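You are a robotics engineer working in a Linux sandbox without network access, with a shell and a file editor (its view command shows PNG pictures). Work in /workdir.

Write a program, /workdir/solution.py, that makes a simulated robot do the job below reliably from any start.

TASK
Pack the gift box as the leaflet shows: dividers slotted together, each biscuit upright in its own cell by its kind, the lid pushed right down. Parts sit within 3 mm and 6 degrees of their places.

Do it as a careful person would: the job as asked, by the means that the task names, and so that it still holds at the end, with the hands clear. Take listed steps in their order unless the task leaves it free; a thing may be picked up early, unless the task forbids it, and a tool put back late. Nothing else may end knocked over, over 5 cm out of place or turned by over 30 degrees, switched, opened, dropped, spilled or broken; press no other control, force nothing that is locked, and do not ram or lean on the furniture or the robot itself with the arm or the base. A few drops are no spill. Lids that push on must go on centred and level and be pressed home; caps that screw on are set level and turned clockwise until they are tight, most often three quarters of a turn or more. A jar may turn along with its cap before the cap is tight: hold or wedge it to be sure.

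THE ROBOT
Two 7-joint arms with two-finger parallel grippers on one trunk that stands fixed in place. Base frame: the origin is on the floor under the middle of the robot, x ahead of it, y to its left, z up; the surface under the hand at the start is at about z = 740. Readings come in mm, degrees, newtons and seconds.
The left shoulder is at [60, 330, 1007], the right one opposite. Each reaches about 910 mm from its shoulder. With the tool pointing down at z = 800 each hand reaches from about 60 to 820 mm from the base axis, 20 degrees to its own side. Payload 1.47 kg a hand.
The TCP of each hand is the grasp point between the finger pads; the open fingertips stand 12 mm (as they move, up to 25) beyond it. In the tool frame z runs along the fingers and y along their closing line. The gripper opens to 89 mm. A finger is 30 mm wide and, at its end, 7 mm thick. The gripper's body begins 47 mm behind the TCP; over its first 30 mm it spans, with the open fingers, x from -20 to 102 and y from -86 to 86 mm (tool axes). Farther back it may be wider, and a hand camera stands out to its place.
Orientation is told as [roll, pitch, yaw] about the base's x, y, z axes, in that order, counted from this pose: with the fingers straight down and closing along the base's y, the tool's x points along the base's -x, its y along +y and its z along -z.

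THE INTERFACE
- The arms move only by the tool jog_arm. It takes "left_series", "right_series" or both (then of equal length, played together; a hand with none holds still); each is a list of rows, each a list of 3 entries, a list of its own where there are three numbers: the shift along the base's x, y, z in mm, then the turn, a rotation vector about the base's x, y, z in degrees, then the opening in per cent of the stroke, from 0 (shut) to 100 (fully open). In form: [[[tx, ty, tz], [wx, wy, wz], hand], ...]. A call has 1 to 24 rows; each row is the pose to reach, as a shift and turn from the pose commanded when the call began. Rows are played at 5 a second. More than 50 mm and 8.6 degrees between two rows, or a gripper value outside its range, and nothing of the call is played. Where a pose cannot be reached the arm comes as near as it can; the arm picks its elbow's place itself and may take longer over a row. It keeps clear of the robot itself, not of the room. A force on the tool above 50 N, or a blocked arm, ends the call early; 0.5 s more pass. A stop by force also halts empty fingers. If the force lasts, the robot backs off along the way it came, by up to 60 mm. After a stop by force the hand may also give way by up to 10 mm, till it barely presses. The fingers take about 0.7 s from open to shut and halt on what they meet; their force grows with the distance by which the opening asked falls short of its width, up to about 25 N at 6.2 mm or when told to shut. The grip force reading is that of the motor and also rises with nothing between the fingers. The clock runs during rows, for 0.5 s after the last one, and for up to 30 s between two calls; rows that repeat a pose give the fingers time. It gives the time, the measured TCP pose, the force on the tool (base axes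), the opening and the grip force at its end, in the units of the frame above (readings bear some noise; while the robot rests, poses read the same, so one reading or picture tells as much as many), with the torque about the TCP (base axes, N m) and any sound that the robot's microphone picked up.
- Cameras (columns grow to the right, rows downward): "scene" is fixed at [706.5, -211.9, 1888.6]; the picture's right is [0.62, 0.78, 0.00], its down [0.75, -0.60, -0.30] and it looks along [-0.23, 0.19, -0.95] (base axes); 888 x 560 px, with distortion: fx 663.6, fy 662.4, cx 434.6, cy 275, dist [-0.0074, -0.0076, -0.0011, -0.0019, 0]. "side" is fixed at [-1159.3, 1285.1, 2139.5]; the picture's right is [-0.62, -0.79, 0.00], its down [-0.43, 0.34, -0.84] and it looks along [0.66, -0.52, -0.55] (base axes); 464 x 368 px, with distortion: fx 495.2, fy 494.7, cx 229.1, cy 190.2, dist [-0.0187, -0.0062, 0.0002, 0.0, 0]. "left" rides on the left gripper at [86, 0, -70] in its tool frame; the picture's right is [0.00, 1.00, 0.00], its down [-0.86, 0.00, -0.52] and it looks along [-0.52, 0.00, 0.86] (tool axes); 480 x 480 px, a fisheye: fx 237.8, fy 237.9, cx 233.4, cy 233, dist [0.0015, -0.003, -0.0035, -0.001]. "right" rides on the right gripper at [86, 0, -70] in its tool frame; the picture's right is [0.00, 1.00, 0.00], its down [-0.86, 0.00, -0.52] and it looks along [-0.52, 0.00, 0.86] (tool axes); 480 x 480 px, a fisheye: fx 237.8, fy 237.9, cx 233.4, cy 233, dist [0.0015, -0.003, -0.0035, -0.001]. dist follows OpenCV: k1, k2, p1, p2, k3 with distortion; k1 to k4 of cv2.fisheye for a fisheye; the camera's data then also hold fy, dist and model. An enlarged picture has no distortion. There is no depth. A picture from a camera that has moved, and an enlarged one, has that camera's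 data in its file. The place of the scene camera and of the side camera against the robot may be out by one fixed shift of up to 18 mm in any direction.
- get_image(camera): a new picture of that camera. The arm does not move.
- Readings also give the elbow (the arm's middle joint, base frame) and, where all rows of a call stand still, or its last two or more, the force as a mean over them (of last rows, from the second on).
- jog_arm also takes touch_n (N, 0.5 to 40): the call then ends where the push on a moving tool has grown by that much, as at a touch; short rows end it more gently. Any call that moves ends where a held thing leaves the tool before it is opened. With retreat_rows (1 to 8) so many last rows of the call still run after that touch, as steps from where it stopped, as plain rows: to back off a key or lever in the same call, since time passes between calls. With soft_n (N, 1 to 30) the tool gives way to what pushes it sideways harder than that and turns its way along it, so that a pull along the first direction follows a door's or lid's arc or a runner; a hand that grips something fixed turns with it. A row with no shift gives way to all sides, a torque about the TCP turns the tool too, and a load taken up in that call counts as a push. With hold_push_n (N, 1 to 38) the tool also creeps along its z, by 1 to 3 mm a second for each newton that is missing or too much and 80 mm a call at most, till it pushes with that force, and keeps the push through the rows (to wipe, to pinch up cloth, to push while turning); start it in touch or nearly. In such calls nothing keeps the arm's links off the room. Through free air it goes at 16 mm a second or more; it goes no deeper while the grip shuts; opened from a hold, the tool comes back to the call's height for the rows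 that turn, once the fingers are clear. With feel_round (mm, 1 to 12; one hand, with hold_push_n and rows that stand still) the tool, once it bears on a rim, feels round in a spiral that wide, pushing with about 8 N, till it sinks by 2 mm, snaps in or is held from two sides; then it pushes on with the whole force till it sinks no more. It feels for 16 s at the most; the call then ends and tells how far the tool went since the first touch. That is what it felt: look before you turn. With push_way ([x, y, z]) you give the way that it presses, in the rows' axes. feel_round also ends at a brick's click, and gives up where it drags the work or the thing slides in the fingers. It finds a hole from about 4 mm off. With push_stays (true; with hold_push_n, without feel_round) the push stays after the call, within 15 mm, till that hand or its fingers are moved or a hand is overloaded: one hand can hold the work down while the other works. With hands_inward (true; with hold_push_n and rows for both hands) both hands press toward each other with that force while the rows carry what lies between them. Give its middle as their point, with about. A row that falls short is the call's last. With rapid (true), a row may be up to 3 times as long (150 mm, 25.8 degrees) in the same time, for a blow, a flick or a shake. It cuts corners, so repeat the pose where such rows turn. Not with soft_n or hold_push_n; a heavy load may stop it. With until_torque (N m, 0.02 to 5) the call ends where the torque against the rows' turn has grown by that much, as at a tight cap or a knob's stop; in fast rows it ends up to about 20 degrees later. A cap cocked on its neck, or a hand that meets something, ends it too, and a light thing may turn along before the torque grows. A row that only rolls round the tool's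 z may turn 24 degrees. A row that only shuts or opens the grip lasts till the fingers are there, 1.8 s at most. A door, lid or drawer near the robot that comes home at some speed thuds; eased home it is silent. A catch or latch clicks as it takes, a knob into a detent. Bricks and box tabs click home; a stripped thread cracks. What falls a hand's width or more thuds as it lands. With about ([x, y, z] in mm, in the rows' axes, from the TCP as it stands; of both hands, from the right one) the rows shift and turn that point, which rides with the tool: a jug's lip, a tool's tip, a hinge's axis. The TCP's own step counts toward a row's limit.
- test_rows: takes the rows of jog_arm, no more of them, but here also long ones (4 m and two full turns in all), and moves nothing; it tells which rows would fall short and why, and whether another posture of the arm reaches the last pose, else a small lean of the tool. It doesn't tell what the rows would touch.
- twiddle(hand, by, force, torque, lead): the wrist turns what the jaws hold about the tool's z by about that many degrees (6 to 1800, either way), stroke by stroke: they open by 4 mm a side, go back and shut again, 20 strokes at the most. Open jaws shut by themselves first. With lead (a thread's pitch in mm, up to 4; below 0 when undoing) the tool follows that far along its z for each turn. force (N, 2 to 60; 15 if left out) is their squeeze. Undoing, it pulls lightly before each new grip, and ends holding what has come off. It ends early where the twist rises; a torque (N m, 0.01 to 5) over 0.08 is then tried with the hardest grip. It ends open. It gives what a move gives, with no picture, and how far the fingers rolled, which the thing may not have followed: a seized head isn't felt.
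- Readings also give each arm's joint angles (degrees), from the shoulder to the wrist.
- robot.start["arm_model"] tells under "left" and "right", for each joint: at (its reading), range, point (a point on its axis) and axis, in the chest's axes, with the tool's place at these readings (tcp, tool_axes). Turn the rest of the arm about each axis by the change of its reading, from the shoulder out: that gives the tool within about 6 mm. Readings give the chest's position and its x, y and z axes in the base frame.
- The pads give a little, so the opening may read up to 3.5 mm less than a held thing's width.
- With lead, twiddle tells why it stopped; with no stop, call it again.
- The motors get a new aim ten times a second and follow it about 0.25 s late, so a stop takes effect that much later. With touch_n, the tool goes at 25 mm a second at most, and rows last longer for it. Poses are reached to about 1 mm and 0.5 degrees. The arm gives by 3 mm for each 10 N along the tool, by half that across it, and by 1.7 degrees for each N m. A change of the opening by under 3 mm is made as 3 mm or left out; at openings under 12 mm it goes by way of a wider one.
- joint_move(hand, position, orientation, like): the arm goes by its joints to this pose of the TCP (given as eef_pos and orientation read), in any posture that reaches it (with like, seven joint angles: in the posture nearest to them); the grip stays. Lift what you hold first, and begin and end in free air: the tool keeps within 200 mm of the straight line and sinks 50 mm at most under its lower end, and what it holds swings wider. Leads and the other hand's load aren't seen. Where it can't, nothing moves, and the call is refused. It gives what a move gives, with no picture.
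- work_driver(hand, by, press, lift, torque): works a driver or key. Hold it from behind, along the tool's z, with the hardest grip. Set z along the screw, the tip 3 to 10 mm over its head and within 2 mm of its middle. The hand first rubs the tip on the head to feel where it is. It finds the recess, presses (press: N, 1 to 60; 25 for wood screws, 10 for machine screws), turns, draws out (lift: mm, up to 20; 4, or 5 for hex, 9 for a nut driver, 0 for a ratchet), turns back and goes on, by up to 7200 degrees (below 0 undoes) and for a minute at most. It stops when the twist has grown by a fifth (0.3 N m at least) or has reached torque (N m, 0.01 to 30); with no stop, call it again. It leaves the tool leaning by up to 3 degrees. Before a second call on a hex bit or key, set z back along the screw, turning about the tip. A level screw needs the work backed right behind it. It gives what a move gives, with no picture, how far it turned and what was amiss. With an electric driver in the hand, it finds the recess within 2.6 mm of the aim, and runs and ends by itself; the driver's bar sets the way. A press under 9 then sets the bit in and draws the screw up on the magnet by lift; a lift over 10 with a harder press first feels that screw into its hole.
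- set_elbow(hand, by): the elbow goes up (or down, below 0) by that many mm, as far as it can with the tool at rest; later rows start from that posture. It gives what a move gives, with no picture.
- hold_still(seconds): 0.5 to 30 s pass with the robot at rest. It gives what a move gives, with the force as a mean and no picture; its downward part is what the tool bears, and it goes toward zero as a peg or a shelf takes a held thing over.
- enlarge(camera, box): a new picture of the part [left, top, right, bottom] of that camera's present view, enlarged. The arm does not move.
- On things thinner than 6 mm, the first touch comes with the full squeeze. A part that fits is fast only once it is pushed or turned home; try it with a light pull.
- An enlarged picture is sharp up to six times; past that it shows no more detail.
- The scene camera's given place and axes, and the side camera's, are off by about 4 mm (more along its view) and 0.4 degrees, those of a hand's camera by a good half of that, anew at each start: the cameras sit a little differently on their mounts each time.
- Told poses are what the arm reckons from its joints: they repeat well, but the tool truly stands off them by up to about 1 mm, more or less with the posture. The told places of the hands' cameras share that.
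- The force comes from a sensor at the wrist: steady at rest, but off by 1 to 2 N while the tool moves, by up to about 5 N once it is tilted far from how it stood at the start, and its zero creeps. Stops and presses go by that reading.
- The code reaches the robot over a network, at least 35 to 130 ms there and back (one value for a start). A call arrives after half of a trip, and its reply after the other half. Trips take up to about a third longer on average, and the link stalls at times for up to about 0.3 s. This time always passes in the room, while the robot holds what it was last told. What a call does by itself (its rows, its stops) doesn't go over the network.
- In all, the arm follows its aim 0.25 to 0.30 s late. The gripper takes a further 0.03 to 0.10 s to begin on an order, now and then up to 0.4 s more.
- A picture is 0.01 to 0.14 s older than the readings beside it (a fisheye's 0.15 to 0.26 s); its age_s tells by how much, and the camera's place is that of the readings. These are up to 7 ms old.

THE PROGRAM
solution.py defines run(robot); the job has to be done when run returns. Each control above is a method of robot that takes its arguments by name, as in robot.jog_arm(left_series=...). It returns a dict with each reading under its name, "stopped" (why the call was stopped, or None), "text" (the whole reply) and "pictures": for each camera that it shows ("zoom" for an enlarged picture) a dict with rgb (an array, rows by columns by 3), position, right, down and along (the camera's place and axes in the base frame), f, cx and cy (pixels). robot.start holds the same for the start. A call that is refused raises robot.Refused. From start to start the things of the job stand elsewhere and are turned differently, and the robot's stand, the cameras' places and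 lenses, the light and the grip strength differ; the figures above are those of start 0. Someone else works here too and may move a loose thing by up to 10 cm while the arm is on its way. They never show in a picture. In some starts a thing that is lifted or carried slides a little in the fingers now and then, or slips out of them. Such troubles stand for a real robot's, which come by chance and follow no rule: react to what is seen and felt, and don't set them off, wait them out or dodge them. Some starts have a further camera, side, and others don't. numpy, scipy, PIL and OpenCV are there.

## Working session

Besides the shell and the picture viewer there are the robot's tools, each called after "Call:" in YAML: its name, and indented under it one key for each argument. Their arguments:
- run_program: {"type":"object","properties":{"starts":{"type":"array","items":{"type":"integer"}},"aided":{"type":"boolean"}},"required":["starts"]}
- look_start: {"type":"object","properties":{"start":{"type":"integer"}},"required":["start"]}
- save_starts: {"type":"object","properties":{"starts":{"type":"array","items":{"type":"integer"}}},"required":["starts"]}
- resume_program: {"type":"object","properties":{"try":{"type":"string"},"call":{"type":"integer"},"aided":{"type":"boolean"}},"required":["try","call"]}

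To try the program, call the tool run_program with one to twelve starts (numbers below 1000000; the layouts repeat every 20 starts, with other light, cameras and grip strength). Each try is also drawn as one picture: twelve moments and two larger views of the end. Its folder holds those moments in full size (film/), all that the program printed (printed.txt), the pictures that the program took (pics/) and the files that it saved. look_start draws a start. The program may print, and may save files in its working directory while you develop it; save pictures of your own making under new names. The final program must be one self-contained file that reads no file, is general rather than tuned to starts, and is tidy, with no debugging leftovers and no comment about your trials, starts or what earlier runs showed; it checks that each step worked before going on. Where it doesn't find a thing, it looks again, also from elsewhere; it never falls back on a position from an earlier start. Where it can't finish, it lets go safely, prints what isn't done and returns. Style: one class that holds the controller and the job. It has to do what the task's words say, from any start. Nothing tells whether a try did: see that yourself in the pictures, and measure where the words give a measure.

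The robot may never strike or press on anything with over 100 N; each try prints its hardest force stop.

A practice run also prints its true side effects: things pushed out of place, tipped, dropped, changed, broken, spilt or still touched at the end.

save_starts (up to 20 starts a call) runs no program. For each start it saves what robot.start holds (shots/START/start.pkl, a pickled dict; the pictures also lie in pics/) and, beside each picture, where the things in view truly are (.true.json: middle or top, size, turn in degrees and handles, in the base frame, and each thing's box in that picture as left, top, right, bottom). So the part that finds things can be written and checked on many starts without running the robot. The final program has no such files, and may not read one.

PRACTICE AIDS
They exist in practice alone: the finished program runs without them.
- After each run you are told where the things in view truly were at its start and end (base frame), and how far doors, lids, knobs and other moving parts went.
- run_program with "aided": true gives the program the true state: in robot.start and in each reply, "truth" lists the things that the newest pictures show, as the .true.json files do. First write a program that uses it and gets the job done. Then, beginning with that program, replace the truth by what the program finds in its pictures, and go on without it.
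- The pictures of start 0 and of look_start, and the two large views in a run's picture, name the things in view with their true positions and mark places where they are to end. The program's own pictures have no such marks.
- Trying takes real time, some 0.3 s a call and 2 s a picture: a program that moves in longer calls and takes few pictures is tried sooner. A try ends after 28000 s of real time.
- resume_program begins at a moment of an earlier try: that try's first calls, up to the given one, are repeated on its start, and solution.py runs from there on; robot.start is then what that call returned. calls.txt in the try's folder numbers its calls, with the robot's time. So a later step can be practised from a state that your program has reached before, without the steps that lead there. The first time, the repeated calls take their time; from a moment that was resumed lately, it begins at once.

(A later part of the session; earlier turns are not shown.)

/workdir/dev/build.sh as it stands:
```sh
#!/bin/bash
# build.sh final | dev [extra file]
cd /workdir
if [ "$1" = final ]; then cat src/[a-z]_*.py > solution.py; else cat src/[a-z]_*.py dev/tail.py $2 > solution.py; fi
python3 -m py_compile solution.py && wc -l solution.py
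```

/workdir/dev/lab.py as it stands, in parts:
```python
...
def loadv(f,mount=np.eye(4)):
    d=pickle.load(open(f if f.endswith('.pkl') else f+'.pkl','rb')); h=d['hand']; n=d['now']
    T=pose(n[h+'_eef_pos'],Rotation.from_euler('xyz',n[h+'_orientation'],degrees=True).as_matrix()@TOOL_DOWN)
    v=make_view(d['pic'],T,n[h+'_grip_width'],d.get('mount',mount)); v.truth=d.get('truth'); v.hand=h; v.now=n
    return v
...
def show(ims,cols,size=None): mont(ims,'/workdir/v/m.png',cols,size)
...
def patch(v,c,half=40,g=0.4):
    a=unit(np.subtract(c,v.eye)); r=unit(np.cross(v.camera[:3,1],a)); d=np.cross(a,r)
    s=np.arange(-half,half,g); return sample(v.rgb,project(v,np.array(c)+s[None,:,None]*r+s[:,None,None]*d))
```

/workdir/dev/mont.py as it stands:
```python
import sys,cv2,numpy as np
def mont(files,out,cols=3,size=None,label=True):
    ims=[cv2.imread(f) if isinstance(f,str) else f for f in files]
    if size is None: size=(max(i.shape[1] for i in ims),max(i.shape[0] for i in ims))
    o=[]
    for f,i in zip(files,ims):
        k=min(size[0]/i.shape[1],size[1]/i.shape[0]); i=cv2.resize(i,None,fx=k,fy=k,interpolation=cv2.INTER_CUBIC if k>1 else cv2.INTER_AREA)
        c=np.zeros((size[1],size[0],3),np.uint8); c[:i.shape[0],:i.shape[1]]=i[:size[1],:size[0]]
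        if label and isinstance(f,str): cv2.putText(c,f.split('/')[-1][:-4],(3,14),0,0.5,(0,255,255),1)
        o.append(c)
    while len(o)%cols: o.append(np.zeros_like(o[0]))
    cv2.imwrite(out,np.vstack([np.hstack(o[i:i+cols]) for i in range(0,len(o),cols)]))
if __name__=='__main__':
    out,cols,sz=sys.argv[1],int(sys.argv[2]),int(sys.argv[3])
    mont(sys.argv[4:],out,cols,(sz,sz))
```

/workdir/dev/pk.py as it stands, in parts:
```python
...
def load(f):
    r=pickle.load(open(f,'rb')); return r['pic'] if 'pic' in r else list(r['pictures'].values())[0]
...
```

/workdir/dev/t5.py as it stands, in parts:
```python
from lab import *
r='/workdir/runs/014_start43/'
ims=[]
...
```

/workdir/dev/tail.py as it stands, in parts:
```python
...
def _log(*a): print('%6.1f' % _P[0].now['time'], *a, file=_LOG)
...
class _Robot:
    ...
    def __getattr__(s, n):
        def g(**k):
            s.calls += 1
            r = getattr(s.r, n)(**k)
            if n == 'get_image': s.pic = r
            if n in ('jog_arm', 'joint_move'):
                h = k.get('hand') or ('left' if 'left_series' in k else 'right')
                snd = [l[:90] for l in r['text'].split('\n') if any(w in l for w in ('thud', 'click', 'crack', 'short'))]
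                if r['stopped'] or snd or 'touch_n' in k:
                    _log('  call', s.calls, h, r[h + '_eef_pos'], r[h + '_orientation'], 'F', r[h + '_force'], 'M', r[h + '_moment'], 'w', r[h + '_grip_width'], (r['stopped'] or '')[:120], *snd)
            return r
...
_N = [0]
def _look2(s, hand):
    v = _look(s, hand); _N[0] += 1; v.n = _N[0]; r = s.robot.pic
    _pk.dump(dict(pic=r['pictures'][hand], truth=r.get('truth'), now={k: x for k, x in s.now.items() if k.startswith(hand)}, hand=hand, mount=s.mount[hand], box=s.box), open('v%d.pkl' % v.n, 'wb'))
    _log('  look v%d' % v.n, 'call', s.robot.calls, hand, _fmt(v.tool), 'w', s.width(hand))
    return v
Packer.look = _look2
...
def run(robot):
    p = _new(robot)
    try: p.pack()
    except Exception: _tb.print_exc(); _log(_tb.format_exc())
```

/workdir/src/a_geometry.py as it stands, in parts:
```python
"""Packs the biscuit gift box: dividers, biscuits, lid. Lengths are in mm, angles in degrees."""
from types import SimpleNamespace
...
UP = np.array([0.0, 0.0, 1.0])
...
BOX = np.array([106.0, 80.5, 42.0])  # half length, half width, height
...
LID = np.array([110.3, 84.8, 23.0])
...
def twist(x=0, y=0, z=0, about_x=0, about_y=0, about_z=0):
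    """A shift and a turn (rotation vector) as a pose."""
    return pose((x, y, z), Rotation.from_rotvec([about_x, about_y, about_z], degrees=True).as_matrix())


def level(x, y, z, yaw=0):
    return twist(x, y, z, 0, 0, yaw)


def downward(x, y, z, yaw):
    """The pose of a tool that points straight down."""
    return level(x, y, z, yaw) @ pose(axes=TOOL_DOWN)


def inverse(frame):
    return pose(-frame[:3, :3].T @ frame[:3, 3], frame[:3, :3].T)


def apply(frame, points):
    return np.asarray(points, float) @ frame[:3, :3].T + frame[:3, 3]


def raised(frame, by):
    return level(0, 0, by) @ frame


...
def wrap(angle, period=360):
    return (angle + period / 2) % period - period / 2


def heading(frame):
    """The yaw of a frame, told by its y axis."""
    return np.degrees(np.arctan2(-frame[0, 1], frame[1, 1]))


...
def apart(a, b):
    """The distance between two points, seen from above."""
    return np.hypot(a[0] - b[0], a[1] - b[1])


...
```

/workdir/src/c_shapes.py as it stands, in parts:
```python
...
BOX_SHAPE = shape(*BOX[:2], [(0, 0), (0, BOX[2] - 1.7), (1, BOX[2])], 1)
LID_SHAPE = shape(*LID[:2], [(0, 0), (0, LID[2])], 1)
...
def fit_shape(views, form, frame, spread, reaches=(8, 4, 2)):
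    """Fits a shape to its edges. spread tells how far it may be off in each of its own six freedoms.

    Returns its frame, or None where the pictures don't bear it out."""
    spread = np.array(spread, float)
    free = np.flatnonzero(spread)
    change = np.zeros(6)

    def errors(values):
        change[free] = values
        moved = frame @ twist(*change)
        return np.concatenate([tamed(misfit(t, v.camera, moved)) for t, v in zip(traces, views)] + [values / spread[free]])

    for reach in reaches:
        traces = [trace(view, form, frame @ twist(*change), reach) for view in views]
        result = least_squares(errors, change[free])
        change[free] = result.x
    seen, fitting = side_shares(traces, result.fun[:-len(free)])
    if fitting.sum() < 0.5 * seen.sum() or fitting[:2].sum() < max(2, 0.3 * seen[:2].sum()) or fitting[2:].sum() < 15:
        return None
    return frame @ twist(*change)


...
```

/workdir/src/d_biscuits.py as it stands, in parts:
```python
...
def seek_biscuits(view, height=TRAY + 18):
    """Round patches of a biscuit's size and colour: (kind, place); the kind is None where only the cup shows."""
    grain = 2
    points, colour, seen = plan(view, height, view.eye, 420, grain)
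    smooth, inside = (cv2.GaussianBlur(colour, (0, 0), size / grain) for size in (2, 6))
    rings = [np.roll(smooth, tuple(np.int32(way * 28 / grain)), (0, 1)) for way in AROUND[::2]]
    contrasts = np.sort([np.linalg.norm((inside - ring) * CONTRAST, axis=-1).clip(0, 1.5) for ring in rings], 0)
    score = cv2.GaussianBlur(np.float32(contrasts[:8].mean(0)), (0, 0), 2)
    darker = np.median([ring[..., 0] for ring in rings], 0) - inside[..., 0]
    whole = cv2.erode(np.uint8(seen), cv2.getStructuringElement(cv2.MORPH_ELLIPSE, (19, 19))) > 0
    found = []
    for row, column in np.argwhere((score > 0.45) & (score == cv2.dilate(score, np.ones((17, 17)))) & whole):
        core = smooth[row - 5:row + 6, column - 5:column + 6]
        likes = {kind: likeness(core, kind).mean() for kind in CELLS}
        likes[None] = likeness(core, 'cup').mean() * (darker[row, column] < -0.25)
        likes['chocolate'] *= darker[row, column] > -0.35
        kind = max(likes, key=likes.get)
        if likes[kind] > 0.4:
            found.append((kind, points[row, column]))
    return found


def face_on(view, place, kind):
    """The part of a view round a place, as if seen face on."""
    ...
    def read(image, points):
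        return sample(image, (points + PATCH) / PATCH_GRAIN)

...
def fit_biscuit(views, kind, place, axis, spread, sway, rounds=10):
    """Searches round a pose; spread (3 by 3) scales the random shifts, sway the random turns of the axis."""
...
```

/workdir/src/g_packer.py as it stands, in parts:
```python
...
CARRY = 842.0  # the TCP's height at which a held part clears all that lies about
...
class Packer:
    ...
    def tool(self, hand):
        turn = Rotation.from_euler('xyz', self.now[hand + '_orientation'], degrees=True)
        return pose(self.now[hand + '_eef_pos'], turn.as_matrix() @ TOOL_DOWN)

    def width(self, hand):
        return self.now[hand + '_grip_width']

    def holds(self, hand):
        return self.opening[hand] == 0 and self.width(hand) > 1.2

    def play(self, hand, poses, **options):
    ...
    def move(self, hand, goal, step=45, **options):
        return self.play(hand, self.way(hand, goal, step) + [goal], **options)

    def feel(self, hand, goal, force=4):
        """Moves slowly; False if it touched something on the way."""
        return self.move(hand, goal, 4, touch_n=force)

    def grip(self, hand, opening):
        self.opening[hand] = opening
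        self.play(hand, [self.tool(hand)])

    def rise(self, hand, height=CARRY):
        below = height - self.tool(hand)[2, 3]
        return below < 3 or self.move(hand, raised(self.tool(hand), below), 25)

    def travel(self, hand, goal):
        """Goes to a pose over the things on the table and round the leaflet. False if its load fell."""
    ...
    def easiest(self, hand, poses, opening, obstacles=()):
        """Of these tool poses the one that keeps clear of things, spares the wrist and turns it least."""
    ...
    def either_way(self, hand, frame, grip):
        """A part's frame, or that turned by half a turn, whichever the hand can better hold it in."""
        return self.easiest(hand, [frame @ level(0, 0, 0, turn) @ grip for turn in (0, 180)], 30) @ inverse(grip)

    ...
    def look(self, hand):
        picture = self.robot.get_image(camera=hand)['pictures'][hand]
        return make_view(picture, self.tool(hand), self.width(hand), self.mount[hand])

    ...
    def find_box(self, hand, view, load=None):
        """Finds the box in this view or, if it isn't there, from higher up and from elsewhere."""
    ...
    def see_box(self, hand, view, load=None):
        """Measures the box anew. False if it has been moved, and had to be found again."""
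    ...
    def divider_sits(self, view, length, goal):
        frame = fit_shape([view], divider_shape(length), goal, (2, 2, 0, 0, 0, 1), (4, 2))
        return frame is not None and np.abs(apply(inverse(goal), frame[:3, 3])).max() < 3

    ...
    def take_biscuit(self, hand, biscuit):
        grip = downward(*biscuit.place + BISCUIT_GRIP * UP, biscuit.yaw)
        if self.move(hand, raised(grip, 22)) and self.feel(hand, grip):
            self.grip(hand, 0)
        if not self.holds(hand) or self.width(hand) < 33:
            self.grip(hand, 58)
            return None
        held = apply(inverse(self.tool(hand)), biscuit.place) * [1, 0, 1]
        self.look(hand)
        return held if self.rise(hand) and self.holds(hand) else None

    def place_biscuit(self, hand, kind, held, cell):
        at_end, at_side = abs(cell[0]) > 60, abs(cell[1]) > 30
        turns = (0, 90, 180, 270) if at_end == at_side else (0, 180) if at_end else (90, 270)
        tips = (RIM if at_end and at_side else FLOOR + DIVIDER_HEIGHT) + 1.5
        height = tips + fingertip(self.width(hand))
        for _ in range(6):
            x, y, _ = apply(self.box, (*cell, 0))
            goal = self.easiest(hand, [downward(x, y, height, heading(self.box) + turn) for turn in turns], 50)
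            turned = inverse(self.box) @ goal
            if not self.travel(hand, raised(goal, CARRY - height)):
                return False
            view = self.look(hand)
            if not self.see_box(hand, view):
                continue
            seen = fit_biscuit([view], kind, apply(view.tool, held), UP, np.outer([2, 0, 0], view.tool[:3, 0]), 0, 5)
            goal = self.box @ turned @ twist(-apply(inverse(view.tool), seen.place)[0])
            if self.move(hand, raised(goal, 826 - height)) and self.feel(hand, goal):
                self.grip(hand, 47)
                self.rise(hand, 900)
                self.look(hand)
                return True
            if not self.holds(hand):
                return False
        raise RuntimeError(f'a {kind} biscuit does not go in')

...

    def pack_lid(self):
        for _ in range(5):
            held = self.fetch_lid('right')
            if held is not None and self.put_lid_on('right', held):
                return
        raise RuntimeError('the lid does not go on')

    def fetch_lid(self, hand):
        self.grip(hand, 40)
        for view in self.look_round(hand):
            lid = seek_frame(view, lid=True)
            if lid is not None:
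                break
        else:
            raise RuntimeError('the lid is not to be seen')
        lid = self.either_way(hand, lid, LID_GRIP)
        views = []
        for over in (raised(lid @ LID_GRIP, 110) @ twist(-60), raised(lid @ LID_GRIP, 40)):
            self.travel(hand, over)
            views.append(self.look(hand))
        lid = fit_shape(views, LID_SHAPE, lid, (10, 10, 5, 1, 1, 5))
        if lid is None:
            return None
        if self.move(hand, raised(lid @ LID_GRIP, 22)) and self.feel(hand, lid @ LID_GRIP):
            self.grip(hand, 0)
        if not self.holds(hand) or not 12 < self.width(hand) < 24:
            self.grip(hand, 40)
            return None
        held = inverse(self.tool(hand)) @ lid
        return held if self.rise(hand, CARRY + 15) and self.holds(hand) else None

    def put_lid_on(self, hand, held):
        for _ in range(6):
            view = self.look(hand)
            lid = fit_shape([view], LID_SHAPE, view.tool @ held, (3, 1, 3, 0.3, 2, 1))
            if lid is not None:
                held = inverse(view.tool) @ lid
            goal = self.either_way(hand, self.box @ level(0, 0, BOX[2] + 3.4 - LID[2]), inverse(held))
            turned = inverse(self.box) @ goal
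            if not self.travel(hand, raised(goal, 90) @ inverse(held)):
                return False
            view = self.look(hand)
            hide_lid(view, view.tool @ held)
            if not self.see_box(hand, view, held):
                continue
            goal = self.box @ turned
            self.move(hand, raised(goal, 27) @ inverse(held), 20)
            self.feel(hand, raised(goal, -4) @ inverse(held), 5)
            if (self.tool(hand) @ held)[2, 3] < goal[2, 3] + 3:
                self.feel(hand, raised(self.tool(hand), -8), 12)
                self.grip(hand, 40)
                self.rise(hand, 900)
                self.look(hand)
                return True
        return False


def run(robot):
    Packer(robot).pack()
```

View /workdir/v/m.png

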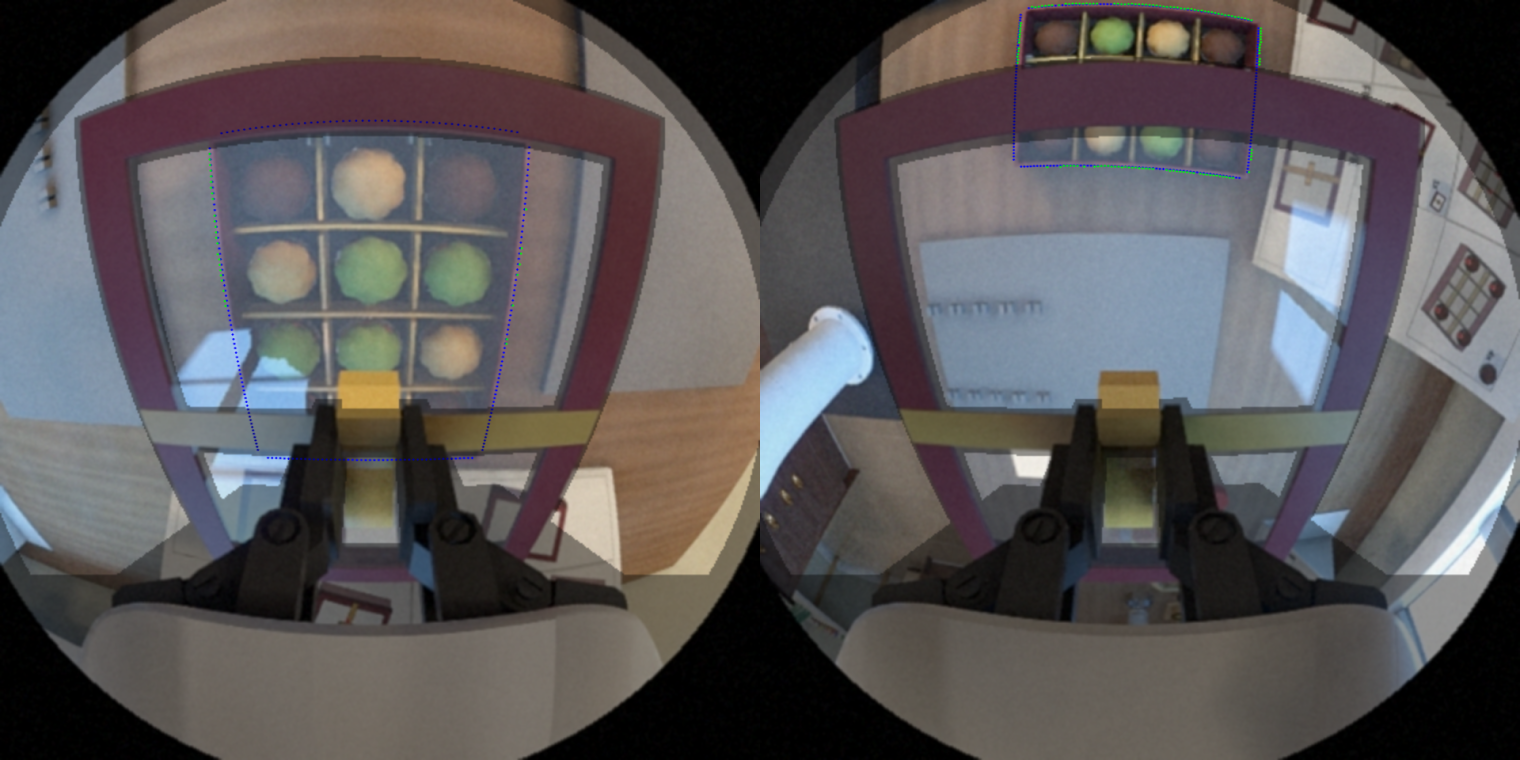

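```bash
cd /workdir/dev; cat > t6.py <<'E'
from lab import *
import re
r='/workdir/runs/014_start43/'
L=open(r+'log.txt').read().split('\n')
ims=[]
for i,l in enumerate(L):
    m=re.search(r'> place_biscuit left (\w+) \[(.*?)\] \[(.*?)\]',l)
    if not m: continue
    kind=m[1]; held=np.array(m[2].split(),float); cell=np.array(m[3].split(),float)
    n=int([re.search(r'look v(\d+)',x)[1] for x in L[:i] if 'look v' in x][-1])
    out=[]
    for k in (n,n+1):
        v=loadv(r+f'v{k}')
        b=fit_biscuit([v],kind,apply(v.tool,held),UP,np.outer([2,0,0],v.tool[:3,0])+np.outer([0,1,0],v.tool[:3,1]),0,6)
        out+= [apply(inverse(v.tool),b.place)[:2],round(b.score,2)]
        p=face_on(v,apply(v.tool,held),kind); im=np.uint8(np.clip(patch(v,apply(v.tool,held),40,0.5)[...,::-1],0,255)); ims.append(im)
    v=loadv(r+f'v{n+2}'); box=pickle.load(open(r+f'v{n+2}.pkl','rb'))['box']
    box=fit_shape([v],BOX_SHAPE,box,(10,10,0,0,0,5))
    c=apply(box,(*cell,20))
    b=fit_biscuit([v],kind,c,UP,np.diag([2,2,0]),0,6)
    tb=[t for t in v.truth if t['name']=='gift box'][0]; TB=level(*tb['centre'],tb['yaw']+180)
    t=min([t for t in v.truth if 'bisc' in t['name']],key=lambda t:apart(t['centre'],c))
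    ims.append(np.uint8(np.clip(patch(v,c,40,0.5)[...,::-1],0,255)))
    print(kind[:4],cell,held[0],*out,'| cell',apply(inverse(box),b.place)[:2]-cell,round(b.score,2),'true',apply(inverse(TB),t['centre'])[:2]-cell)
show(ims,9,(150,150))
E
python3 t6.py
```

```text
choc [76.5 51. ] -0.3 [-0.03 -0.31] 0.66 [-0.14 -1.5 ] 0.71 | cell [-2.57  0.6 ] 0.6 true [-2.07 -0.03]
choc [ 76.5 -51. ] -0.0 [-0.29  0.16] 0.69 [-1.16  1.07] 0.76 | cell [-0.22  1.92] 0.72 true [ -2.07 101.97]
choc [-76.5  51. ] -0.7 [-0.86  0.28] 0.72 [-1.01 -0.97] 0.81 | cell [-0.4   0.07] 0.6 true [-1.28 -0.  ]
choc [-76.5 -51. ] -0.2 [-0.61 -1.07] 0.73 [-0.15 -1.42] 0.78 | cell [ 1.74 -0.54] 0.69 true [ 1.07 -0.02]
vani [76.5  0. ] -0.5 [ 0.38 -0.38] 0.71 [-1.23 -1.48] 0.67 | cell [-1.93  0.8 ] 0.86 true [-1.39 -0.07]
vani [-76.5   0. ] -0.1 [ 0.44 -1.56] 0.7 [-0.67 -1.7 ] 0.74 | cell [-2.76  1.07] 0.92 true [-1.28 51.  ]
vani [25.5 51. ] -0.3 [ 0.1  -1.15] 0.62 [-0.   -2.24] 0.73 | cell [-0.31 -1.  ] 0.82 true [-0.1 -0.6]
vani [-25.5 -51. ] 0.0 [0.52 0.37] 0.72 [ 0.78 -1.66] 0.79 | cell [-0.47 -2.09] 0.83 true [-0.79 -1.45]
pist [-25.5  51. ] 0.0 [ 0.53 -1.14] 0.82 [ 0.95 -1.21] 0.89 | cell [-0.7  -1.14] 0.91 true [-0.19 -0.27]
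pist [ 25.5 -51. ] 0.5 [ 0.18 -1.2 ] 0.77 [ 0.41 -1.33] 0.88 | cell [-0.98 -0.75] 0.99 true [-0.76 -0.78]
pist [25.5  0. ] -0.1 [ 0.56 -1.07] 0.83 [ 0.54 -1.19] 0.93 | cell [ 0.09 -1.83] 0.92 true [ 0.62 -1.64]
pist [-25.5   0. ] 0.2 [-0.24 -1.84] 0.77 [-0.17 -2.46] 0.75 | cell [ 0.27 -0.33] 0.93 true [-0.52 -0.36]
```

View /workdir/v/m.png

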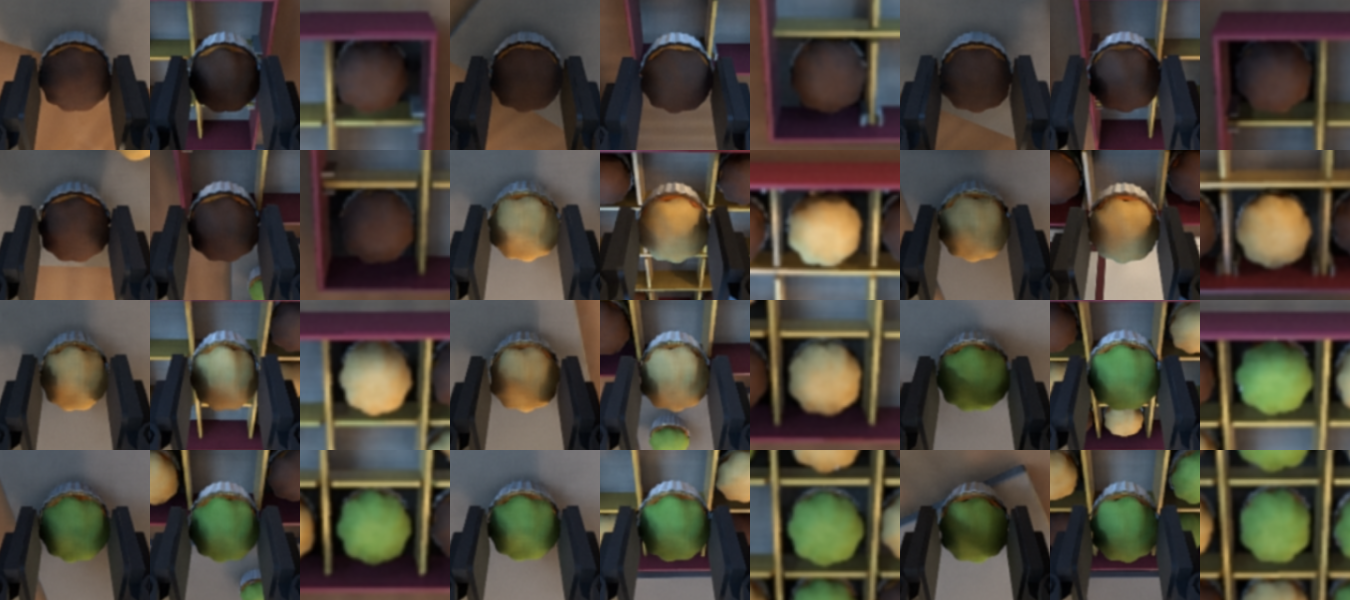

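```bash
cd /workdir; python3 - <<'E'
p='src/g_packer.py'; s=open(p).read()
s=s.replace('''        return self.opening[hand] == 0 and self.width(hand) > 1.2
''','''        return self.width(hand) > self.opening[hand] + 1.2 and self.now[hand + '_gripper_force'] > 2
''')
s=s.replace('''    def rise(self, hand, height=CARRY):''','''    def pinch(self, hand, width):
        """Closes by small steps on a brittle thing of about this width, till it is held with 5 to 15 N."""
        for opening in width + np.array([4, -2.5, -5.5, -8.5]):
            self.grip(hand, opening)
            if self.holds(hand) and self.now[hand + '_gripper_force'] > 5:
                return True
        return False

    def rise(self, hand, height=CARRY):''')
s=s.replace('''        if self.move(hand, raised(grip, 22)) and self.feel(hand, grip):
            self.grip(hand, 0)
        if not self.holds(hand) or self.width(hand) < 33:
''','''        if not (self.move(hand, raised(grip, 22)) and self.feel(hand, grip) and self.pinch(hand, 40)):
''')
s=s.replace('''np.outer([2, 0, 0], view.tool[:3, 0]), 0, 5)
            goal = self.box @ turned @ twist(-apply(inverse(view.tool), seen.place)[0])''','''np.diag([2, 2, 0]), 0, 6)
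            goal = self.box @ turned @ twist(*-apply(inverse(view.tool), seen.place)[:2])''')
s=s.replace("(2, 2, 0, 0, 0, 1), (4, 2))","(0, 2, 0, 0, 0, 1), (4, 2))")
a=s.index("    def pack_lid(self):"); b=s.index("    def fetch_lid(")
s=s[:a]+'''    def pack_lid(self):
        for _ in range(5):
            self.travel('right', self.over_box('right'))
            self.see_box('right', self.look('right'))
            held = self.fetch_lid('right')
            if held is not None and self.put_lid_on('right', held):
                return
        raise RuntimeError('the lid does not go on')

    def over_box(self, hand, height=930):
        poses = [downward(*self.box[:2, 3], height, heading(self.box) + turn) @ twist(-50) for turn in (0, 90, 180, 270)]
        return self.easiest(hand, poses, 50)

'''+s[b:]
a=s.index("    def put_lid_on("); b=s.index("def run(robot)")
s=s[:a]+'''    def put_lid_on(self, hand, held):
        for _ in range(6):
            goal = self.either_way(hand, self.box @ level(0, 0, BOX[2] + 3.4 - LID[2]), inverse(held))
            if not self.travel(hand, raised(goal, 45) @ inverse(held)):
                return False
            view = self.look(hand)
            lid = fit_shape([view], LID_SHAPE, view.tool @ held, (3, 1, 3, 0.3, 2, 1))
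            if lid is not None:
                held = inverse(view.tool) @ lid
            self.move(hand, raised(goal, 27) @ inverse(held), 20)
            self.feel(hand, raised(goal, -4) @ inverse(held), 5)
            if not self.holds(hand):
                return False
            if (self.tool(hand) @ held)[2, 3] < goal[2, 3] + 3:
                self.feel(hand, raised(self.tool(hand), -8), 12)
                self.grip(hand, 40)
                self.rise(hand, 900)
                self.look(hand)
                return True
            self.find_box(hand, view, held)
        raise RuntimeError('the lid does not go on')


'''+s[b:]
open(p,'w').write(s)
p='src/c_shapes.py'; s=open(p).read()
s=s.replace('''    if fitting.sum() < 0.5 * seen.sum() or fitting[:2].sum() < max(2, 0.3 * seen[:2].sum()) or fitting[2:].sum() < 15:
''','''    ends_missing = spread[0] and fitting[:2].sum() < max(2, 0.3 * seen[:2].sum())
    if ends_missing or fitting.sum() < 0.4 * seen.sum() or fitting[2:].sum() < 15:
''')
open(p,'w').write(s)
p='src/d_biscuits.py'; s=open(p).read()
s=s.replace("cv2.getStructuringElement(cv2.MORPH_ELLIPSE, (19, 19))) > 0","cv2.getStructuringElement(cv2.MORPH_ELLIPSE, (19, 19)), borderValue=0) > 0")
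open(p,'w').write(s)
p='dev/tail.py'; s=open(p).read()
s=s.replace("""'w', s.width(hand))
""","""'w', s.width(hand), *_inhand(s, hand, r))
""")
s=s.replace("def _look2(","""_LAST = {}
def _inhand(s, hand, r):
    if not s.holds(hand) or not r.get('truth'): return []
    T = s.tool(hand)
    t = min(r['truth'], key=lambda t: np.linalg.norm(t['centre'] - apply(T, (0, 0, 28))))
    return ['HELD', t['name'][:9], apply(inverse(T), t['centre']).round(1), 'yaw', round(wrap(t['yaw'] - heading(T), 180), 1), 'tilt', t['tilt'], 'F', s.now[hand + '_gripper_force']]
def _look2(""")
s=s.replace("""    except Exception: _tb.print_exc(); _log(_tb.format_exc())
""","""    except Exception: _tb.print_exc(); _log(_tb.format_exc())
""")
s=s.replace("or 'touch_n' in k:","or 'touch_n' in k:")
open(p,'w').write(s)
E
dev/build.sh dev
```

```text
1049 solution.py
```

Call:
run_program:
  starts: [41,44,45,47,48,51,53,56]
  aided: true

```text
start 41: the program ran to its end; ended at 572 s after 382 calls; force stops 0; side effects: none; picture: runs/019_start41/film.png
truly, at the start (base frame, mm): gift box middle [475.0, 105.0, 761.0], turned -92.0 degrees; long divider middle [237.0, -217.0, 762.0], turned -88.0 degrees; long divider middle [268.0, -216.0, 762.0], turned -88.0 degrees; short divider middle [299.0, -215.0, 762.0], turned -88.0 degrees; short divider middle [330.0, -214.0, 762.0], turned -88.0 degrees; short divider middle [361.0, -213.0, 762.0], turned -88.0 degrees; chocolate sandwich biscuit middle [254.0, 506.0, 766.0], turned -38.0 degrees; vanilla sandwich biscuit middle [255.0, 404.0, 766.0], turned 59.0 degrees; pistachio sandwich biscuit middle [288.0, 300.0, 766.0], turned 138.0 degrees; chocolate sandwich biscuit middle [354.0, 508.0, 766.0], turned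 61.0 degrees; vanilla sandwich biscuit middle [327.0, 377.0, 766.0], turned 125.0 degrees; pistachio sandwich biscuit middle [364.0, 302.0, 766.0], turned -153.0 degrees; pistachio sandwich biscuit middle [440.0, 305.0, 766.0], turned -130.0 degrees; vanilla sandwich biscuit middle [437.0, 390.0, 766.0], turned -107.0 degrees; chocolate sandwich biscuit middle [457.0, 496.0, 766.0], turned -67.0 degrees; pistachio sandwich biscuit middle [537.0, 283.0, 766.0], turned 117.0 degrees
truly, at the end (base frame, mm): gift box middle [480.0, 105.0, 761.0], turned -92.0 degrees; long divider middle [506.0, 105.0, 756.0], turned -92.0 degrees; long divider middle [454.0, 106.0, 756.0], turned -92.0 degrees; short divider middle [478.0, 54.0, 756.0], turned -2.0 degrees; short divider middle [482.0, 157.0, 756.0], turned -2.0 degrees; short divider middle [480.0, 106.0, 756.0], turned -2.0 degrees; chocolate sandwich biscuit middle [530.0, 27.0, 760.0], turned -163.0 degrees; vanilla sandwich biscuit middle [427.0, 132.0, 760.0], turned 129.0 degrees; pistachio sandwich biscuit middle [479.0, 80.0, 760.0], turned 133.0 degrees; chocolate sandwich biscuit middle [426.0, 31.0, 760.0], turned 30.0 degrees; vanilla sandwich biscuit middle [477.0, 30.0, 760.0], turned 112.0 degrees; pistachio sandwich biscuit middle [478.0, 132.0, 760.0], turned -156.0 degrees; pistachio sandwich biscuit middle [429.0, 80.0, 760.0], turned 136.0 degrees; vanilla sandwich biscuit middle [482.0, 182.0, 760.0], turned -118.0 degrees; chocolate sandwich biscuit middle [533.0, 179.0, 760.0], turned -87.0 degrees; pistachio sandwich biscuit middle [530.0, 128.0, 760.0], turned -143.0 degrees

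start 44: the program ran to its end; ended at 196 s after 122 calls; force stops 0; side effects: none; picture: runs/019_start44/film.png
truly, at the start (base frame, mm): gift box middle [452.0, 55.0, 761.0], turned -101.0 degrees; long divider middle [305.0, -240.0, 762.0], turned -90.0 degrees; long divider middle [336.0, -240.0, 762.0], turned -90.0 degrees; short divider middle [367.0, -240.0, 762.0], turned -90.0 degrees; short divider middle [398.0, -240.0, 762.0], turned -90.0 degrees; short divider middle [429.0, -240.0, 762.0], turned -90.0 degrees; chocolate sandwich biscuit middle [296.0, 421.0, 766.0], turned 87.0 degrees; vanilla sandwich biscuit middle [346.0, 333.0, 766.0], turned 74.0 degrees; pistachio sandwich biscuit middle [304.0, 207.0, 766.0], turned 28.0 degrees; chocolate sandwich biscuit middle [405.0, 443.0, 766.0], turned -36.0 degrees; vanilla sandwich biscuit middle [413.0, 340.0, 766.0], turned -179.0 degrees; pistachio sandwich biscuit middle [421.0, 274.0, 766.0], turned -12.0 degrees; pistachio sandwich biscuit middle [487.0, 253.0, 766.0], turned -133.0 degrees; vanilla sandwich biscuit middle [489.0, 338.0, 766.0], turned -110.0 degrees; chocolate sandwich biscuit middle [488.0, 466.0, 766.0], turned 34.0 degrees; pistachio sandwich biscuit middle [589.0, 264.0, 766.0], turned 101.0 degrees
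truly, at the end (base frame, mm): gift box middle [459.0, 54.0, 761.0], turned -101.0 degrees; long divider middle [484.0, 51.0, 756.0], turned -101.0 degrees; long divider middle [433.0, 60.0, 756.0], turned -101.0 degrees; short divider middle [449.0, 5.0, 756.0], turned -11.0 degrees; short divider middle [458.0, 55.0, 756.0], turned -10.0 degrees; short divider middle [468.0, 106.0, 756.0], turned -10.0 degrees; chocolate sandwich biscuit middle [296.0, 421.0, 766.0], turned 87.0 degrees; vanilla sandwich biscuit middle [346.0, 333.0, 766.0], turned 74.0 degrees; pistachio sandwich biscuit middle [304.0, 207.0, 766.0], turned 28.0 degrees; chocolate sandwich biscuit middle [405.0, 443.0, 766.0], turned -36.0 degrees; vanilla sandwich biscuit middle [413.0, 340.0, 766.0], turned -179.0 degrees; pistachio sandwich biscuit middle [421.0, 274.0, 766.0], turned -12.0 degrees; pistachio sandwich biscuit middle [487.0, 253.0, 766.0], turned -133.0 degrees; vanilla sandwich biscuit middle [489.0, 338.0, 766.0], turned -110.0 degrees; chocolate sandwich biscuit middle [488.0, 466.0, 766.0], turned 34.0 degrees; pistachio sandwich biscuit middle [589.0, 264.0, 766.0], turned 101.0 degrees
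Not done: dividers, biscuits, lid (a divider is not to be seen).

start 45: the program ran to its end; ended at 23 s after 11 calls; force stops 0; side effects: none; picture: runs/019_start45/film.png
truly, at the start (base frame, mm): gift box middle [512.0, 45.0, 761.0], turned -81.0 degrees; long divider middle [289.0, -265.0, 762.0], turned -86.0 degrees; long divider middle [320.0, -263.0, 762.0], turned -86.0 degrees; short divider middle [351.0, -261.0, 762.0], turned -86.0 degrees; short divider middle [382.0, -259.0, 762.0], turned -86.0 degrees; short divider middle [413.0, -257.0, 762.0], turned -86.0 degrees; chocolate sandwich biscuit middle [356.0, 442.0, 766.0], turned -129.0 degrees; vanilla sandwich biscuit middle [332.0, 372.0, 766.0], turned -113.0 degrees; pistachio sandwich biscuit middle [338.0, 254.0, 766.0], turned -15.0 degrees; chocolate sandwich biscuit middle [427.0, 425.0, 766.0], turned 159.0 degrees; vanilla sandwich biscuit middle [427.0, 340.0, 766.0], turned -178.0 degrees; pistachio sandwich biscuit middle [427.0, 255.0, 766.0], turned -155.0 degrees; pistachio sandwich biscuit middle [503.0, 255.0, 766.0], turned -132.0 degrees; vanilla sandwich biscuit middle [503.0, 340.0, 766.0], turned -109.0 degrees; chocolate sandwich biscuit middle [535.0, 455.0, 766.0], turned 13.0 degrees; pistachio sandwich biscuit middle [570.0, 204.0, 766.0], turned 1.0 degrees
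truly, at the end (base frame, mm): gift box middle [512.0, 45.0, 761.0], turned -81.0 degrees; long divider middle [289.0, -265.0, 762.0], turned -86.0 degrees; long divider middle [320.0, -263.0, 762.0], turned -86.0 degrees; short divider middle [351.0, -261.0, 762.0], turned -86.0 degrees; short divider middle [382.0, -259.0, 762.0], turned -86.0 degrees; short divider middle [413.0, -257.0, 762.0], turned -86.0 degrees; chocolate sandwich biscuit middle [356.0, 442.0, 766.0], turned -129.0 degrees; vanilla sandwich biscuit middle [332.0, 372.0, 766.0], turned -113.0 degrees; pistachio sandwich biscuit middle [338.0, 254.0, 766.0], turned -15.0 degrees; chocolate sandwich biscuit middle [427.0, 425.0, 766.0], turned 159.0 degrees; vanilla sandwich biscuit middle [427.0, 340.0, 766.0], turned -178.0 degrees; pistachio sandwich biscuit middle [427.0, 255.0, 766.0], turned -155.0 degrees; pistachio sandwich biscuit middle [503.0, 255.0, 766.0], turned -132.0 degrees; vanilla sandwich biscuit middle [503.0, 340.0, 766.0], turned -109.0 degrees; chocolate sandwich biscuit middle [535.0, 455.0, 766.0], turned 13.0 degrees; pistachio sandwich biscuit middle [570.0, 204.0, 766.0], turned 1.0 degrees
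  return _methods._mean(a, axis=axis, dtype=dtype,
  ret = um.true_divide(
Not done: dividers, biscuits, lid (the left hand cannot get to [ 529. -249.  960.]).

start 47: the program ran to its end; ended at 384 s after 269 calls; force stops 0; side effects: gift vanilla is still touched; picture: runs/019_start47/film.png
truly, at the start (base frame, mm): gift box middle [506.0, 16.0, 761.0], turned -157.0 degrees; long divider middle [307.0, -261.0, 762.0], turned -91.0 degrees; long divider middle [338.0, -261.0, 762.0], turned -91.0 degrees; short divider middle [369.0, -261.0, 762.0], turned -91.0 degrees; short divider middle [400.0, -262.0, 762.0], turned -91.0 degrees; short divider middle [431.0, -262.0, 762.0], turned -91.0 degrees; chocolate sandwich biscuit middle [303.0, 386.0, 766.0], turned -114.0 degrees; vanilla sandwich biscuit middle [347.0, 301.0, 766.0], turned 32.0 degrees; pistachio sandwich biscuit middle [351.0, 205.0, 766.0], turned 136.0 degrees; chocolate sandwich biscuit middle [437.0, 406.0, 766.0], turned -126.0 degrees; vanilla sandwich biscuit middle [427.0, 290.0, 766.0], turned -178.0 degrees; pistachio sandwich biscuit middle [427.0, 205.0, 766.0], turned -155.0 degrees; pistachio sandwich biscuit middle [503.0, 205.0, 766.0], turned -132.0 degrees; vanilla sandwich biscuit middle [503.0, 290.0, 766.0], turned -109.0 degrees; chocolate sandwich biscuit middle [503.0, 375.0, 766.0], turned -86.0 degrees; pistachio sandwich biscuit middle [609.0, 191.0, 766.0], turned -56.0 degrees
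truly, at the end (base frame, mm): gift box middle [507.0, 13.0, 761.0], turned -157.0 degrees; long divider middle [518.0, -11.0, 756.0], turned -157.0 degrees; long divider middle [498.0, 37.0, 756.0], turned -157.0 degrees; short divider middle [461.0, -8.0, 756.0], turned -67.0 degrees; short divider middle [556.0, 33.0, 756.0], turned -66.0 degrees; short divider middle [508.0, 13.0, 756.0], turned -67.0 degrees; chocolate sandwich biscuit middle [457.0, -65.0, 760.0], turned -143.0 degrees; vanilla sandwich biscuit middle [510.0, 71.0, 760.0], turned 14.0 degrees; pistachio sandwich biscuit middle [351.0, 205.0, 766.0], turned 136.0 degrees; chocolate sandwich biscuit middle [597.0, -3.0, 760.0], turned -134.0 degrees; vanilla sandwich biscuit middle [435.0, -19.0, 760.0], turned -95.0 degrees; pistachio sandwich biscuit middle [427.0, 205.0, 766.0], turned -155.0 degrees; pistachio sandwich biscuit middle [503.0, 205.0, 766.0], turned -132.0 degrees; vanilla sandwich biscuit middle [578.0, 43.0, 760.0], turned 156.0 degrees; chocolate sandwich biscuit middle [557.0, 90.0, 760.0], turned -92.0 degrees; pistachio sandwich biscuit middle [609.0, 191.0, 766.0], turned -56.0 degrees
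Not done: biscuits, lid (the left hand cannot get to [503. -45. 842.]).

start 48: the program ran to its end; ended at 148 s after 101 calls; force stops 0; side effects: gift short is still touched; picture: runs/019_start48/film.png
truly, at the start (base frame, mm): gift box middle [430.0, 90.0, 761.0], turned -91.0 degrees; long divider middle [245.0, -223.0, 762.0], turned -92.0 degrees; long divider middle [276.0, -224.0, 762.0], turned -92.0 degrees; short divider middle [307.0, -226.0, 762.0], turned -92.0 degrees; short divider middle [338.0, -227.0, 762.0], turned -92.0 degrees; short divider middle [369.0, -228.0, 762.0], turned -92.0 degrees; chocolate sandwich biscuit middle [291.0, 512.0, 766.0], turned 67.0 degrees; vanilla sandwich biscuit middle [300.0, 404.0, 766.0], turned -25.0 degrees; pistachio sandwich biscuit middle [279.0, 272.0, 766.0], turned 162.0 degrees; chocolate sandwich biscuit middle [373.0, 507.0, 766.0], turned 82.0 degrees; vanilla sandwich biscuit middle [377.0, 390.0, 766.0], turned -178.0 degrees; pistachio sandwich biscuit middle [378.0, 254.0, 766.0], turned 64.0 degrees; pistachio sandwich biscuit middle [446.0, 289.0, 766.0], turned 1.0 degrees; vanilla sandwich biscuit middle [453.0, 390.0, 766.0], turned -109.0 degrees; chocolate sandwich biscuit middle [467.0, 508.0, 766.0], turned -149.0 degrees; pistachio sandwich biscuit middle [529.0, 305.0, 766.0], turned -63.0 degrees
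truly, at the end (base frame, mm): gift box middle [430.0, 90.0, 761.0], turned -91.0 degrees; long divider middle [456.0, 90.0, 756.0], turned -91.0 degrees; long divider middle [404.0, 91.0, 756.0], turned -91.0 degrees; short divider middle [308.0, -226.0, 762.0], turned -92.0 degrees; short divider middle [339.0, -227.0, 762.0], turned -92.0 degrees; short divider middle [360.0, -401.0, 995.0], turned -90.0 degrees; chocolate sandwich biscuit middle [291.0, 512.0, 766.0], turned 67.0 degrees; vanilla sandwich biscuit middle [300.0, 404.0, 766.0], turned -25.0 degrees; pistachio sandwich biscuit middle [279.0, 272.0, 766.0], turned 162.0 degrees; chocolate sandwich biscuit middle [373.0, 507.0, 766.0], turned 82.0 degrees; vanilla sandwich biscuit middle [377.0, 390.0, 766.0], turned -178.0 degrees; pistachio sandwich biscuit middle [378.0, 254.0, 766.0], turned 64.0 degrees; pistachio sandwich biscuit middle [446.0, 289.0, 766.0], turned 1.0 degrees; vanilla sandwich biscuit middle [453.0, 390.0, 766.0], turned -109.0 degrees; chocolate sandwich biscuit middle [467.0, 508.0, 766.0], turned -149.0 degrees; pistachio sandwich biscuit middle [529.0, 305.0, 766.0], turned -63.0 degrees
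Not done: dividers, biscuits, lid (a divider does not go in).

start 51: the program ran to its end; ended at 288 s after 199 calls; force stops 0; side effects: gift chocolate is still touched; picture: runs/019_start51/film.png
truly, at the start (base frame, mm): gift box middle [535.0, 14.0, 761.0], turned -95.0 degrees; long divider middle [286.0, -272.0, 762.0], turned -93.0 degrees; long divider middle [317.0, -273.0, 762.0], turned -93.0 degrees; short divider middle [348.0, -275.0, 762.0], turned -93.0 degrees; short divider middle [379.0, -277.0, 762.0], turned -93.0 degrees; short divider middle [410.0, -278.0, 762.0], turned -93.0 degrees; chocolate sandwich biscuit middle [310.0, 393.0, 766.0], turned -76.0 degrees; vanilla sandwich biscuit middle [351.0, 290.0, 766.0], turned 113.0 degrees; pistachio sandwich biscuit middle [326.0, 192.0, 766.0], turned 134.0 degrees; chocolate sandwich biscuit middle [437.0, 369.0, 766.0], turned -83.0 degrees; vanilla sandwich biscuit middle [427.0, 290.0, 766.0], turned -178.0 degrees; pistachio sandwich biscuit middle [427.0, 205.0, 766.0], turned -155.0 degrees; pistachio sandwich biscuit middle [503.0, 205.0, 766.0], turned -132.0 degrees; vanilla sandwich biscuit middle [503.0, 290.0, 766.0], turned -109.0 degrees; chocolate sandwich biscuit middle [503.0, 375.0, 766.0], turned -86.0 degrees; pistachio sandwich biscuit middle [596.0, 169.0, 766.0], turned 3.0 degrees
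truly, at the end (base frame, mm): gift box middle [539.0, 13.0, 761.0], turned -95.0 degrees; long divider middle [565.0, 11.0, 756.0], turned -95.0 degrees; long divider middle [513.0, 16.0, 756.0], turned -95.0 degrees; short divider middle [535.0, -38.0, 756.0], turned -5.0 degrees; short divider middle [544.0, 65.0, 756.0], turned -6.0 degrees; short divider middle [539.0, 13.0, 756.0], turned -5.0 degrees; chocolate sandwich biscuit middle [482.0, -57.0, 760.0], turned -120.0 degrees; vanilla sandwich biscuit middle [351.0, 290.0, 766.0], turned 113.0 degrees; pistachio sandwich biscuit middle [326.0, 192.0, 766.0], turned 134.0 degrees; chocolate sandwich biscuit middle [495.0, 94.0, 760.0], turned -56.0 degrees; vanilla sandwich biscuit middle [427.0, 290.0, 766.0], turned -178.0 degrees; pistachio sandwich biscuit middle [427.0, 205.0, 766.0], turned -155.0 degrees; pistachio sandwich biscuit middle [503.0, 205.0, 766.0], turned -132.0 degrees; vanilla sandwich biscuit middle [503.0, 290.0, 766.0], turned -109.0 degrees; chocolate sandwich biscuit middle [596.0, 82.0, 760.0], turned -119.0 degrees; pistachio sandwich biscuit middle [596.0, 169.0, 766.0], turned 3.0 degrees
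Not done: biscuits, lid (the left hand cannot get to [583. -67. 842.]).

start 53: the program ran to its end; ended at 557 s after 373 calls; force stops 0; side effects: none; picture: runs/019_start53/film.png
truly, at the start (base frame, mm): gift box middle [423.0, 53.0, 761.0], turned 168.0 degrees; long divider middle [255.0, -260.0, 762.0], turned -91.0 degrees; long divider middle [286.0, -261.0, 762.0], turned -91.0 degrees; short divider middle [317.0, -261.0, 762.0], turned -91.0 degrees; short divider middle [348.0, -262.0, 762.0], turned -91.0 degrees; short divider middle [379.0, -263.0, 762.0], turned -91.0 degrees; chocolate sandwich biscuit middle [288.0, 407.0, 766.0], turned 89.0 degrees; vanilla sandwich biscuit middle [287.0, 322.0, 766.0], turned 112.0 degrees; pistachio sandwich biscuit middle [263.0, 230.0, 766.0], turned -109.0 degrees; chocolate sandwich biscuit middle [367.0, 427.0, 766.0], turned -129.0 degrees; vanilla sandwich biscuit middle [372.0, 359.0, 766.0], turned 15.0 degrees; pistachio sandwich biscuit middle [362.0, 236.0, 766.0], turned -156.0 degrees; pistachio sandwich biscuit middle [443.0, 224.0, 766.0], turned -49.0 degrees; vanilla sandwich biscuit middle [439.0, 320.0, 766.0], turned -110.0 degrees; chocolate sandwich biscuit middle [440.0, 405.0, 766.0], turned -87.0 degrees; pistachio sandwich biscuit middle [549.0, 213.0, 766.0], turned 90.0 degrees
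truly, at the end (base frame, mm): gift box middle [424.0, 49.0, 761.0], turned 169.0 degrees; long divider middle [429.0, 75.0, 756.0], turned -11.0 degrees; long divider middle [419.0, 24.0, 756.0], turned -11.0 degrees; short divider middle [474.0, 39.0, 756.0], turned -101.0 degrees; short divider middle [373.0, 60.0, 756.0], turned -101.0 degrees; short divider middle [424.0, 50.0, 756.0], turned -101.0 degrees; chocolate sandwich biscuit middle [510.0, 85.0, 760.0], turned 48.0 degrees; vanilla sandwich biscuit middle [460.0, 96.0, 760.0], turned 65.0 degrees; pistachio sandwich biscuit middle [448.0, 44.0, 760.0], turned -54.0 degrees; chocolate sandwich biscuit middle [490.0, -15.0, 760.0], turned -176.0 degrees; vanilla sandwich biscuit middle [390.0, 6.0, 760.0], turned -35.0 degrees; pistachio sandwich biscuit middle [399.0, 54.0, 760.0], turned -96.0 degrees; pistachio sandwich biscuit middle [441.0, -5.0, 760.0], turned -82.0 degrees; vanilla sandwich biscuit middle [351.0, 64.0, 760.0], turned 139.0 degrees; chocolate sandwich biscuit middle [340.0, 15.0, 760.0], turned -141.0 degrees; pistachio sandwich biscuit middle [409.0, 105.0, 760.0], turned 67.0 degrees

start 56: the program ran to its end; ended at 414 s after 273 calls; force stops 0; side effects: none; picture: runs/019_start56/film.png
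truly, at the start (base frame, mm): gift box middle [538.0, 48.0, 761.0], turned 163.0 degrees; long divider middle [355.0, -240.0, 762.0], turned -90.0 degrees; long divider middle [386.0, -240.0, 762.0], turned -90.0 degrees; short divider middle [417.0, -240.0, 762.0], turned -90.0 degrees; short divider middle [448.0, -240.0, 762.0], turned -90.0 degrees; short divider middle [479.0, -240.0, 762.0], turned -90.0 degrees; chocolate sandwich biscuit middle [373.0, 479.0, 766.0], turned -87.0 degrees; vanilla sandwich biscuit middle [371.0, 303.0, 766.0], turned 156.0 degrees; pistachio sandwich biscuit middle [402.0, 213.0, 766.0], turned -119.0 degrees; chocolate sandwich biscuit middle [466.0, 445.0, 766.0], turned -31.0 degrees; vanilla sandwich biscuit middle [477.0, 340.0, 766.0], turned -178.0 degrees; pistachio sandwich biscuit middle [477.0, 255.0, 766.0], turned -155.0 degrees; pistachio sandwich biscuit middle [569.0, 222.0, 766.0], turned 124.0 degrees; vanilla sandwich biscuit middle [553.0, 340.0, 766.0], turned -109.0 degrees; chocolate sandwich biscuit middle [581.0, 460.0, 766.0], turned -32.0 degrees; pistachio sandwich biscuit middle [649.0, 219.0, 766.0], turned 99.0 degrees
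truly, at the end (base frame, mm): gift box middle [538.0, 45.0, 761.0], turned 162.0 degrees; long divider middle [545.0, 70.0, 756.0], turned -18.0 degrees; long divider middle [530.0, 20.0, 756.0], turned -18.0 degrees; short divider middle [587.0, 29.0, 756.0], turned -106.0 degrees; short divider middle [538.0, 45.0, 756.0], turned -108.0 degrees; short divider middle [488.0, 61.0, 756.0], turned -107.0 degrees; chocolate sandwich biscuit middle [596.0, -26.0, 760.0], turned -57.0 degrees; vanilla sandwich biscuit middle [499.0, 4.0, 760.0], turned 97.0 degrees; pistachio sandwich biscuit middle [402.0, 213.0, 766.0], turned -119.0 degrees; chocolate sandwich biscuit middle [451.0, 20.0, 760.0], turned -80.0 degrees; vanilla sandwich biscuit middle [465.0, 68.0, 760.0], turned -148.0 degrees; pistachio sandwich biscuit middle [477.0, 255.0, 766.0], turned -155.0 degrees; pistachio sandwich biscuit middle [569.0, 222.0, 766.0], turned 124.0 degrees; vanilla sandwich biscuit middle [611.0, 21.0, 760.0], turned -90.0 degrees; chocolate sandwich biscuit middle [481.0, 118.0, 760.0], turned -76.0 degrees; pistachio sandwich biscuit middle [649.0, 219.0, 766.0], turned 99.0 degrees
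Not done: biscuits, lid (the left hand cannot get to [826. 358. 832.]).
```

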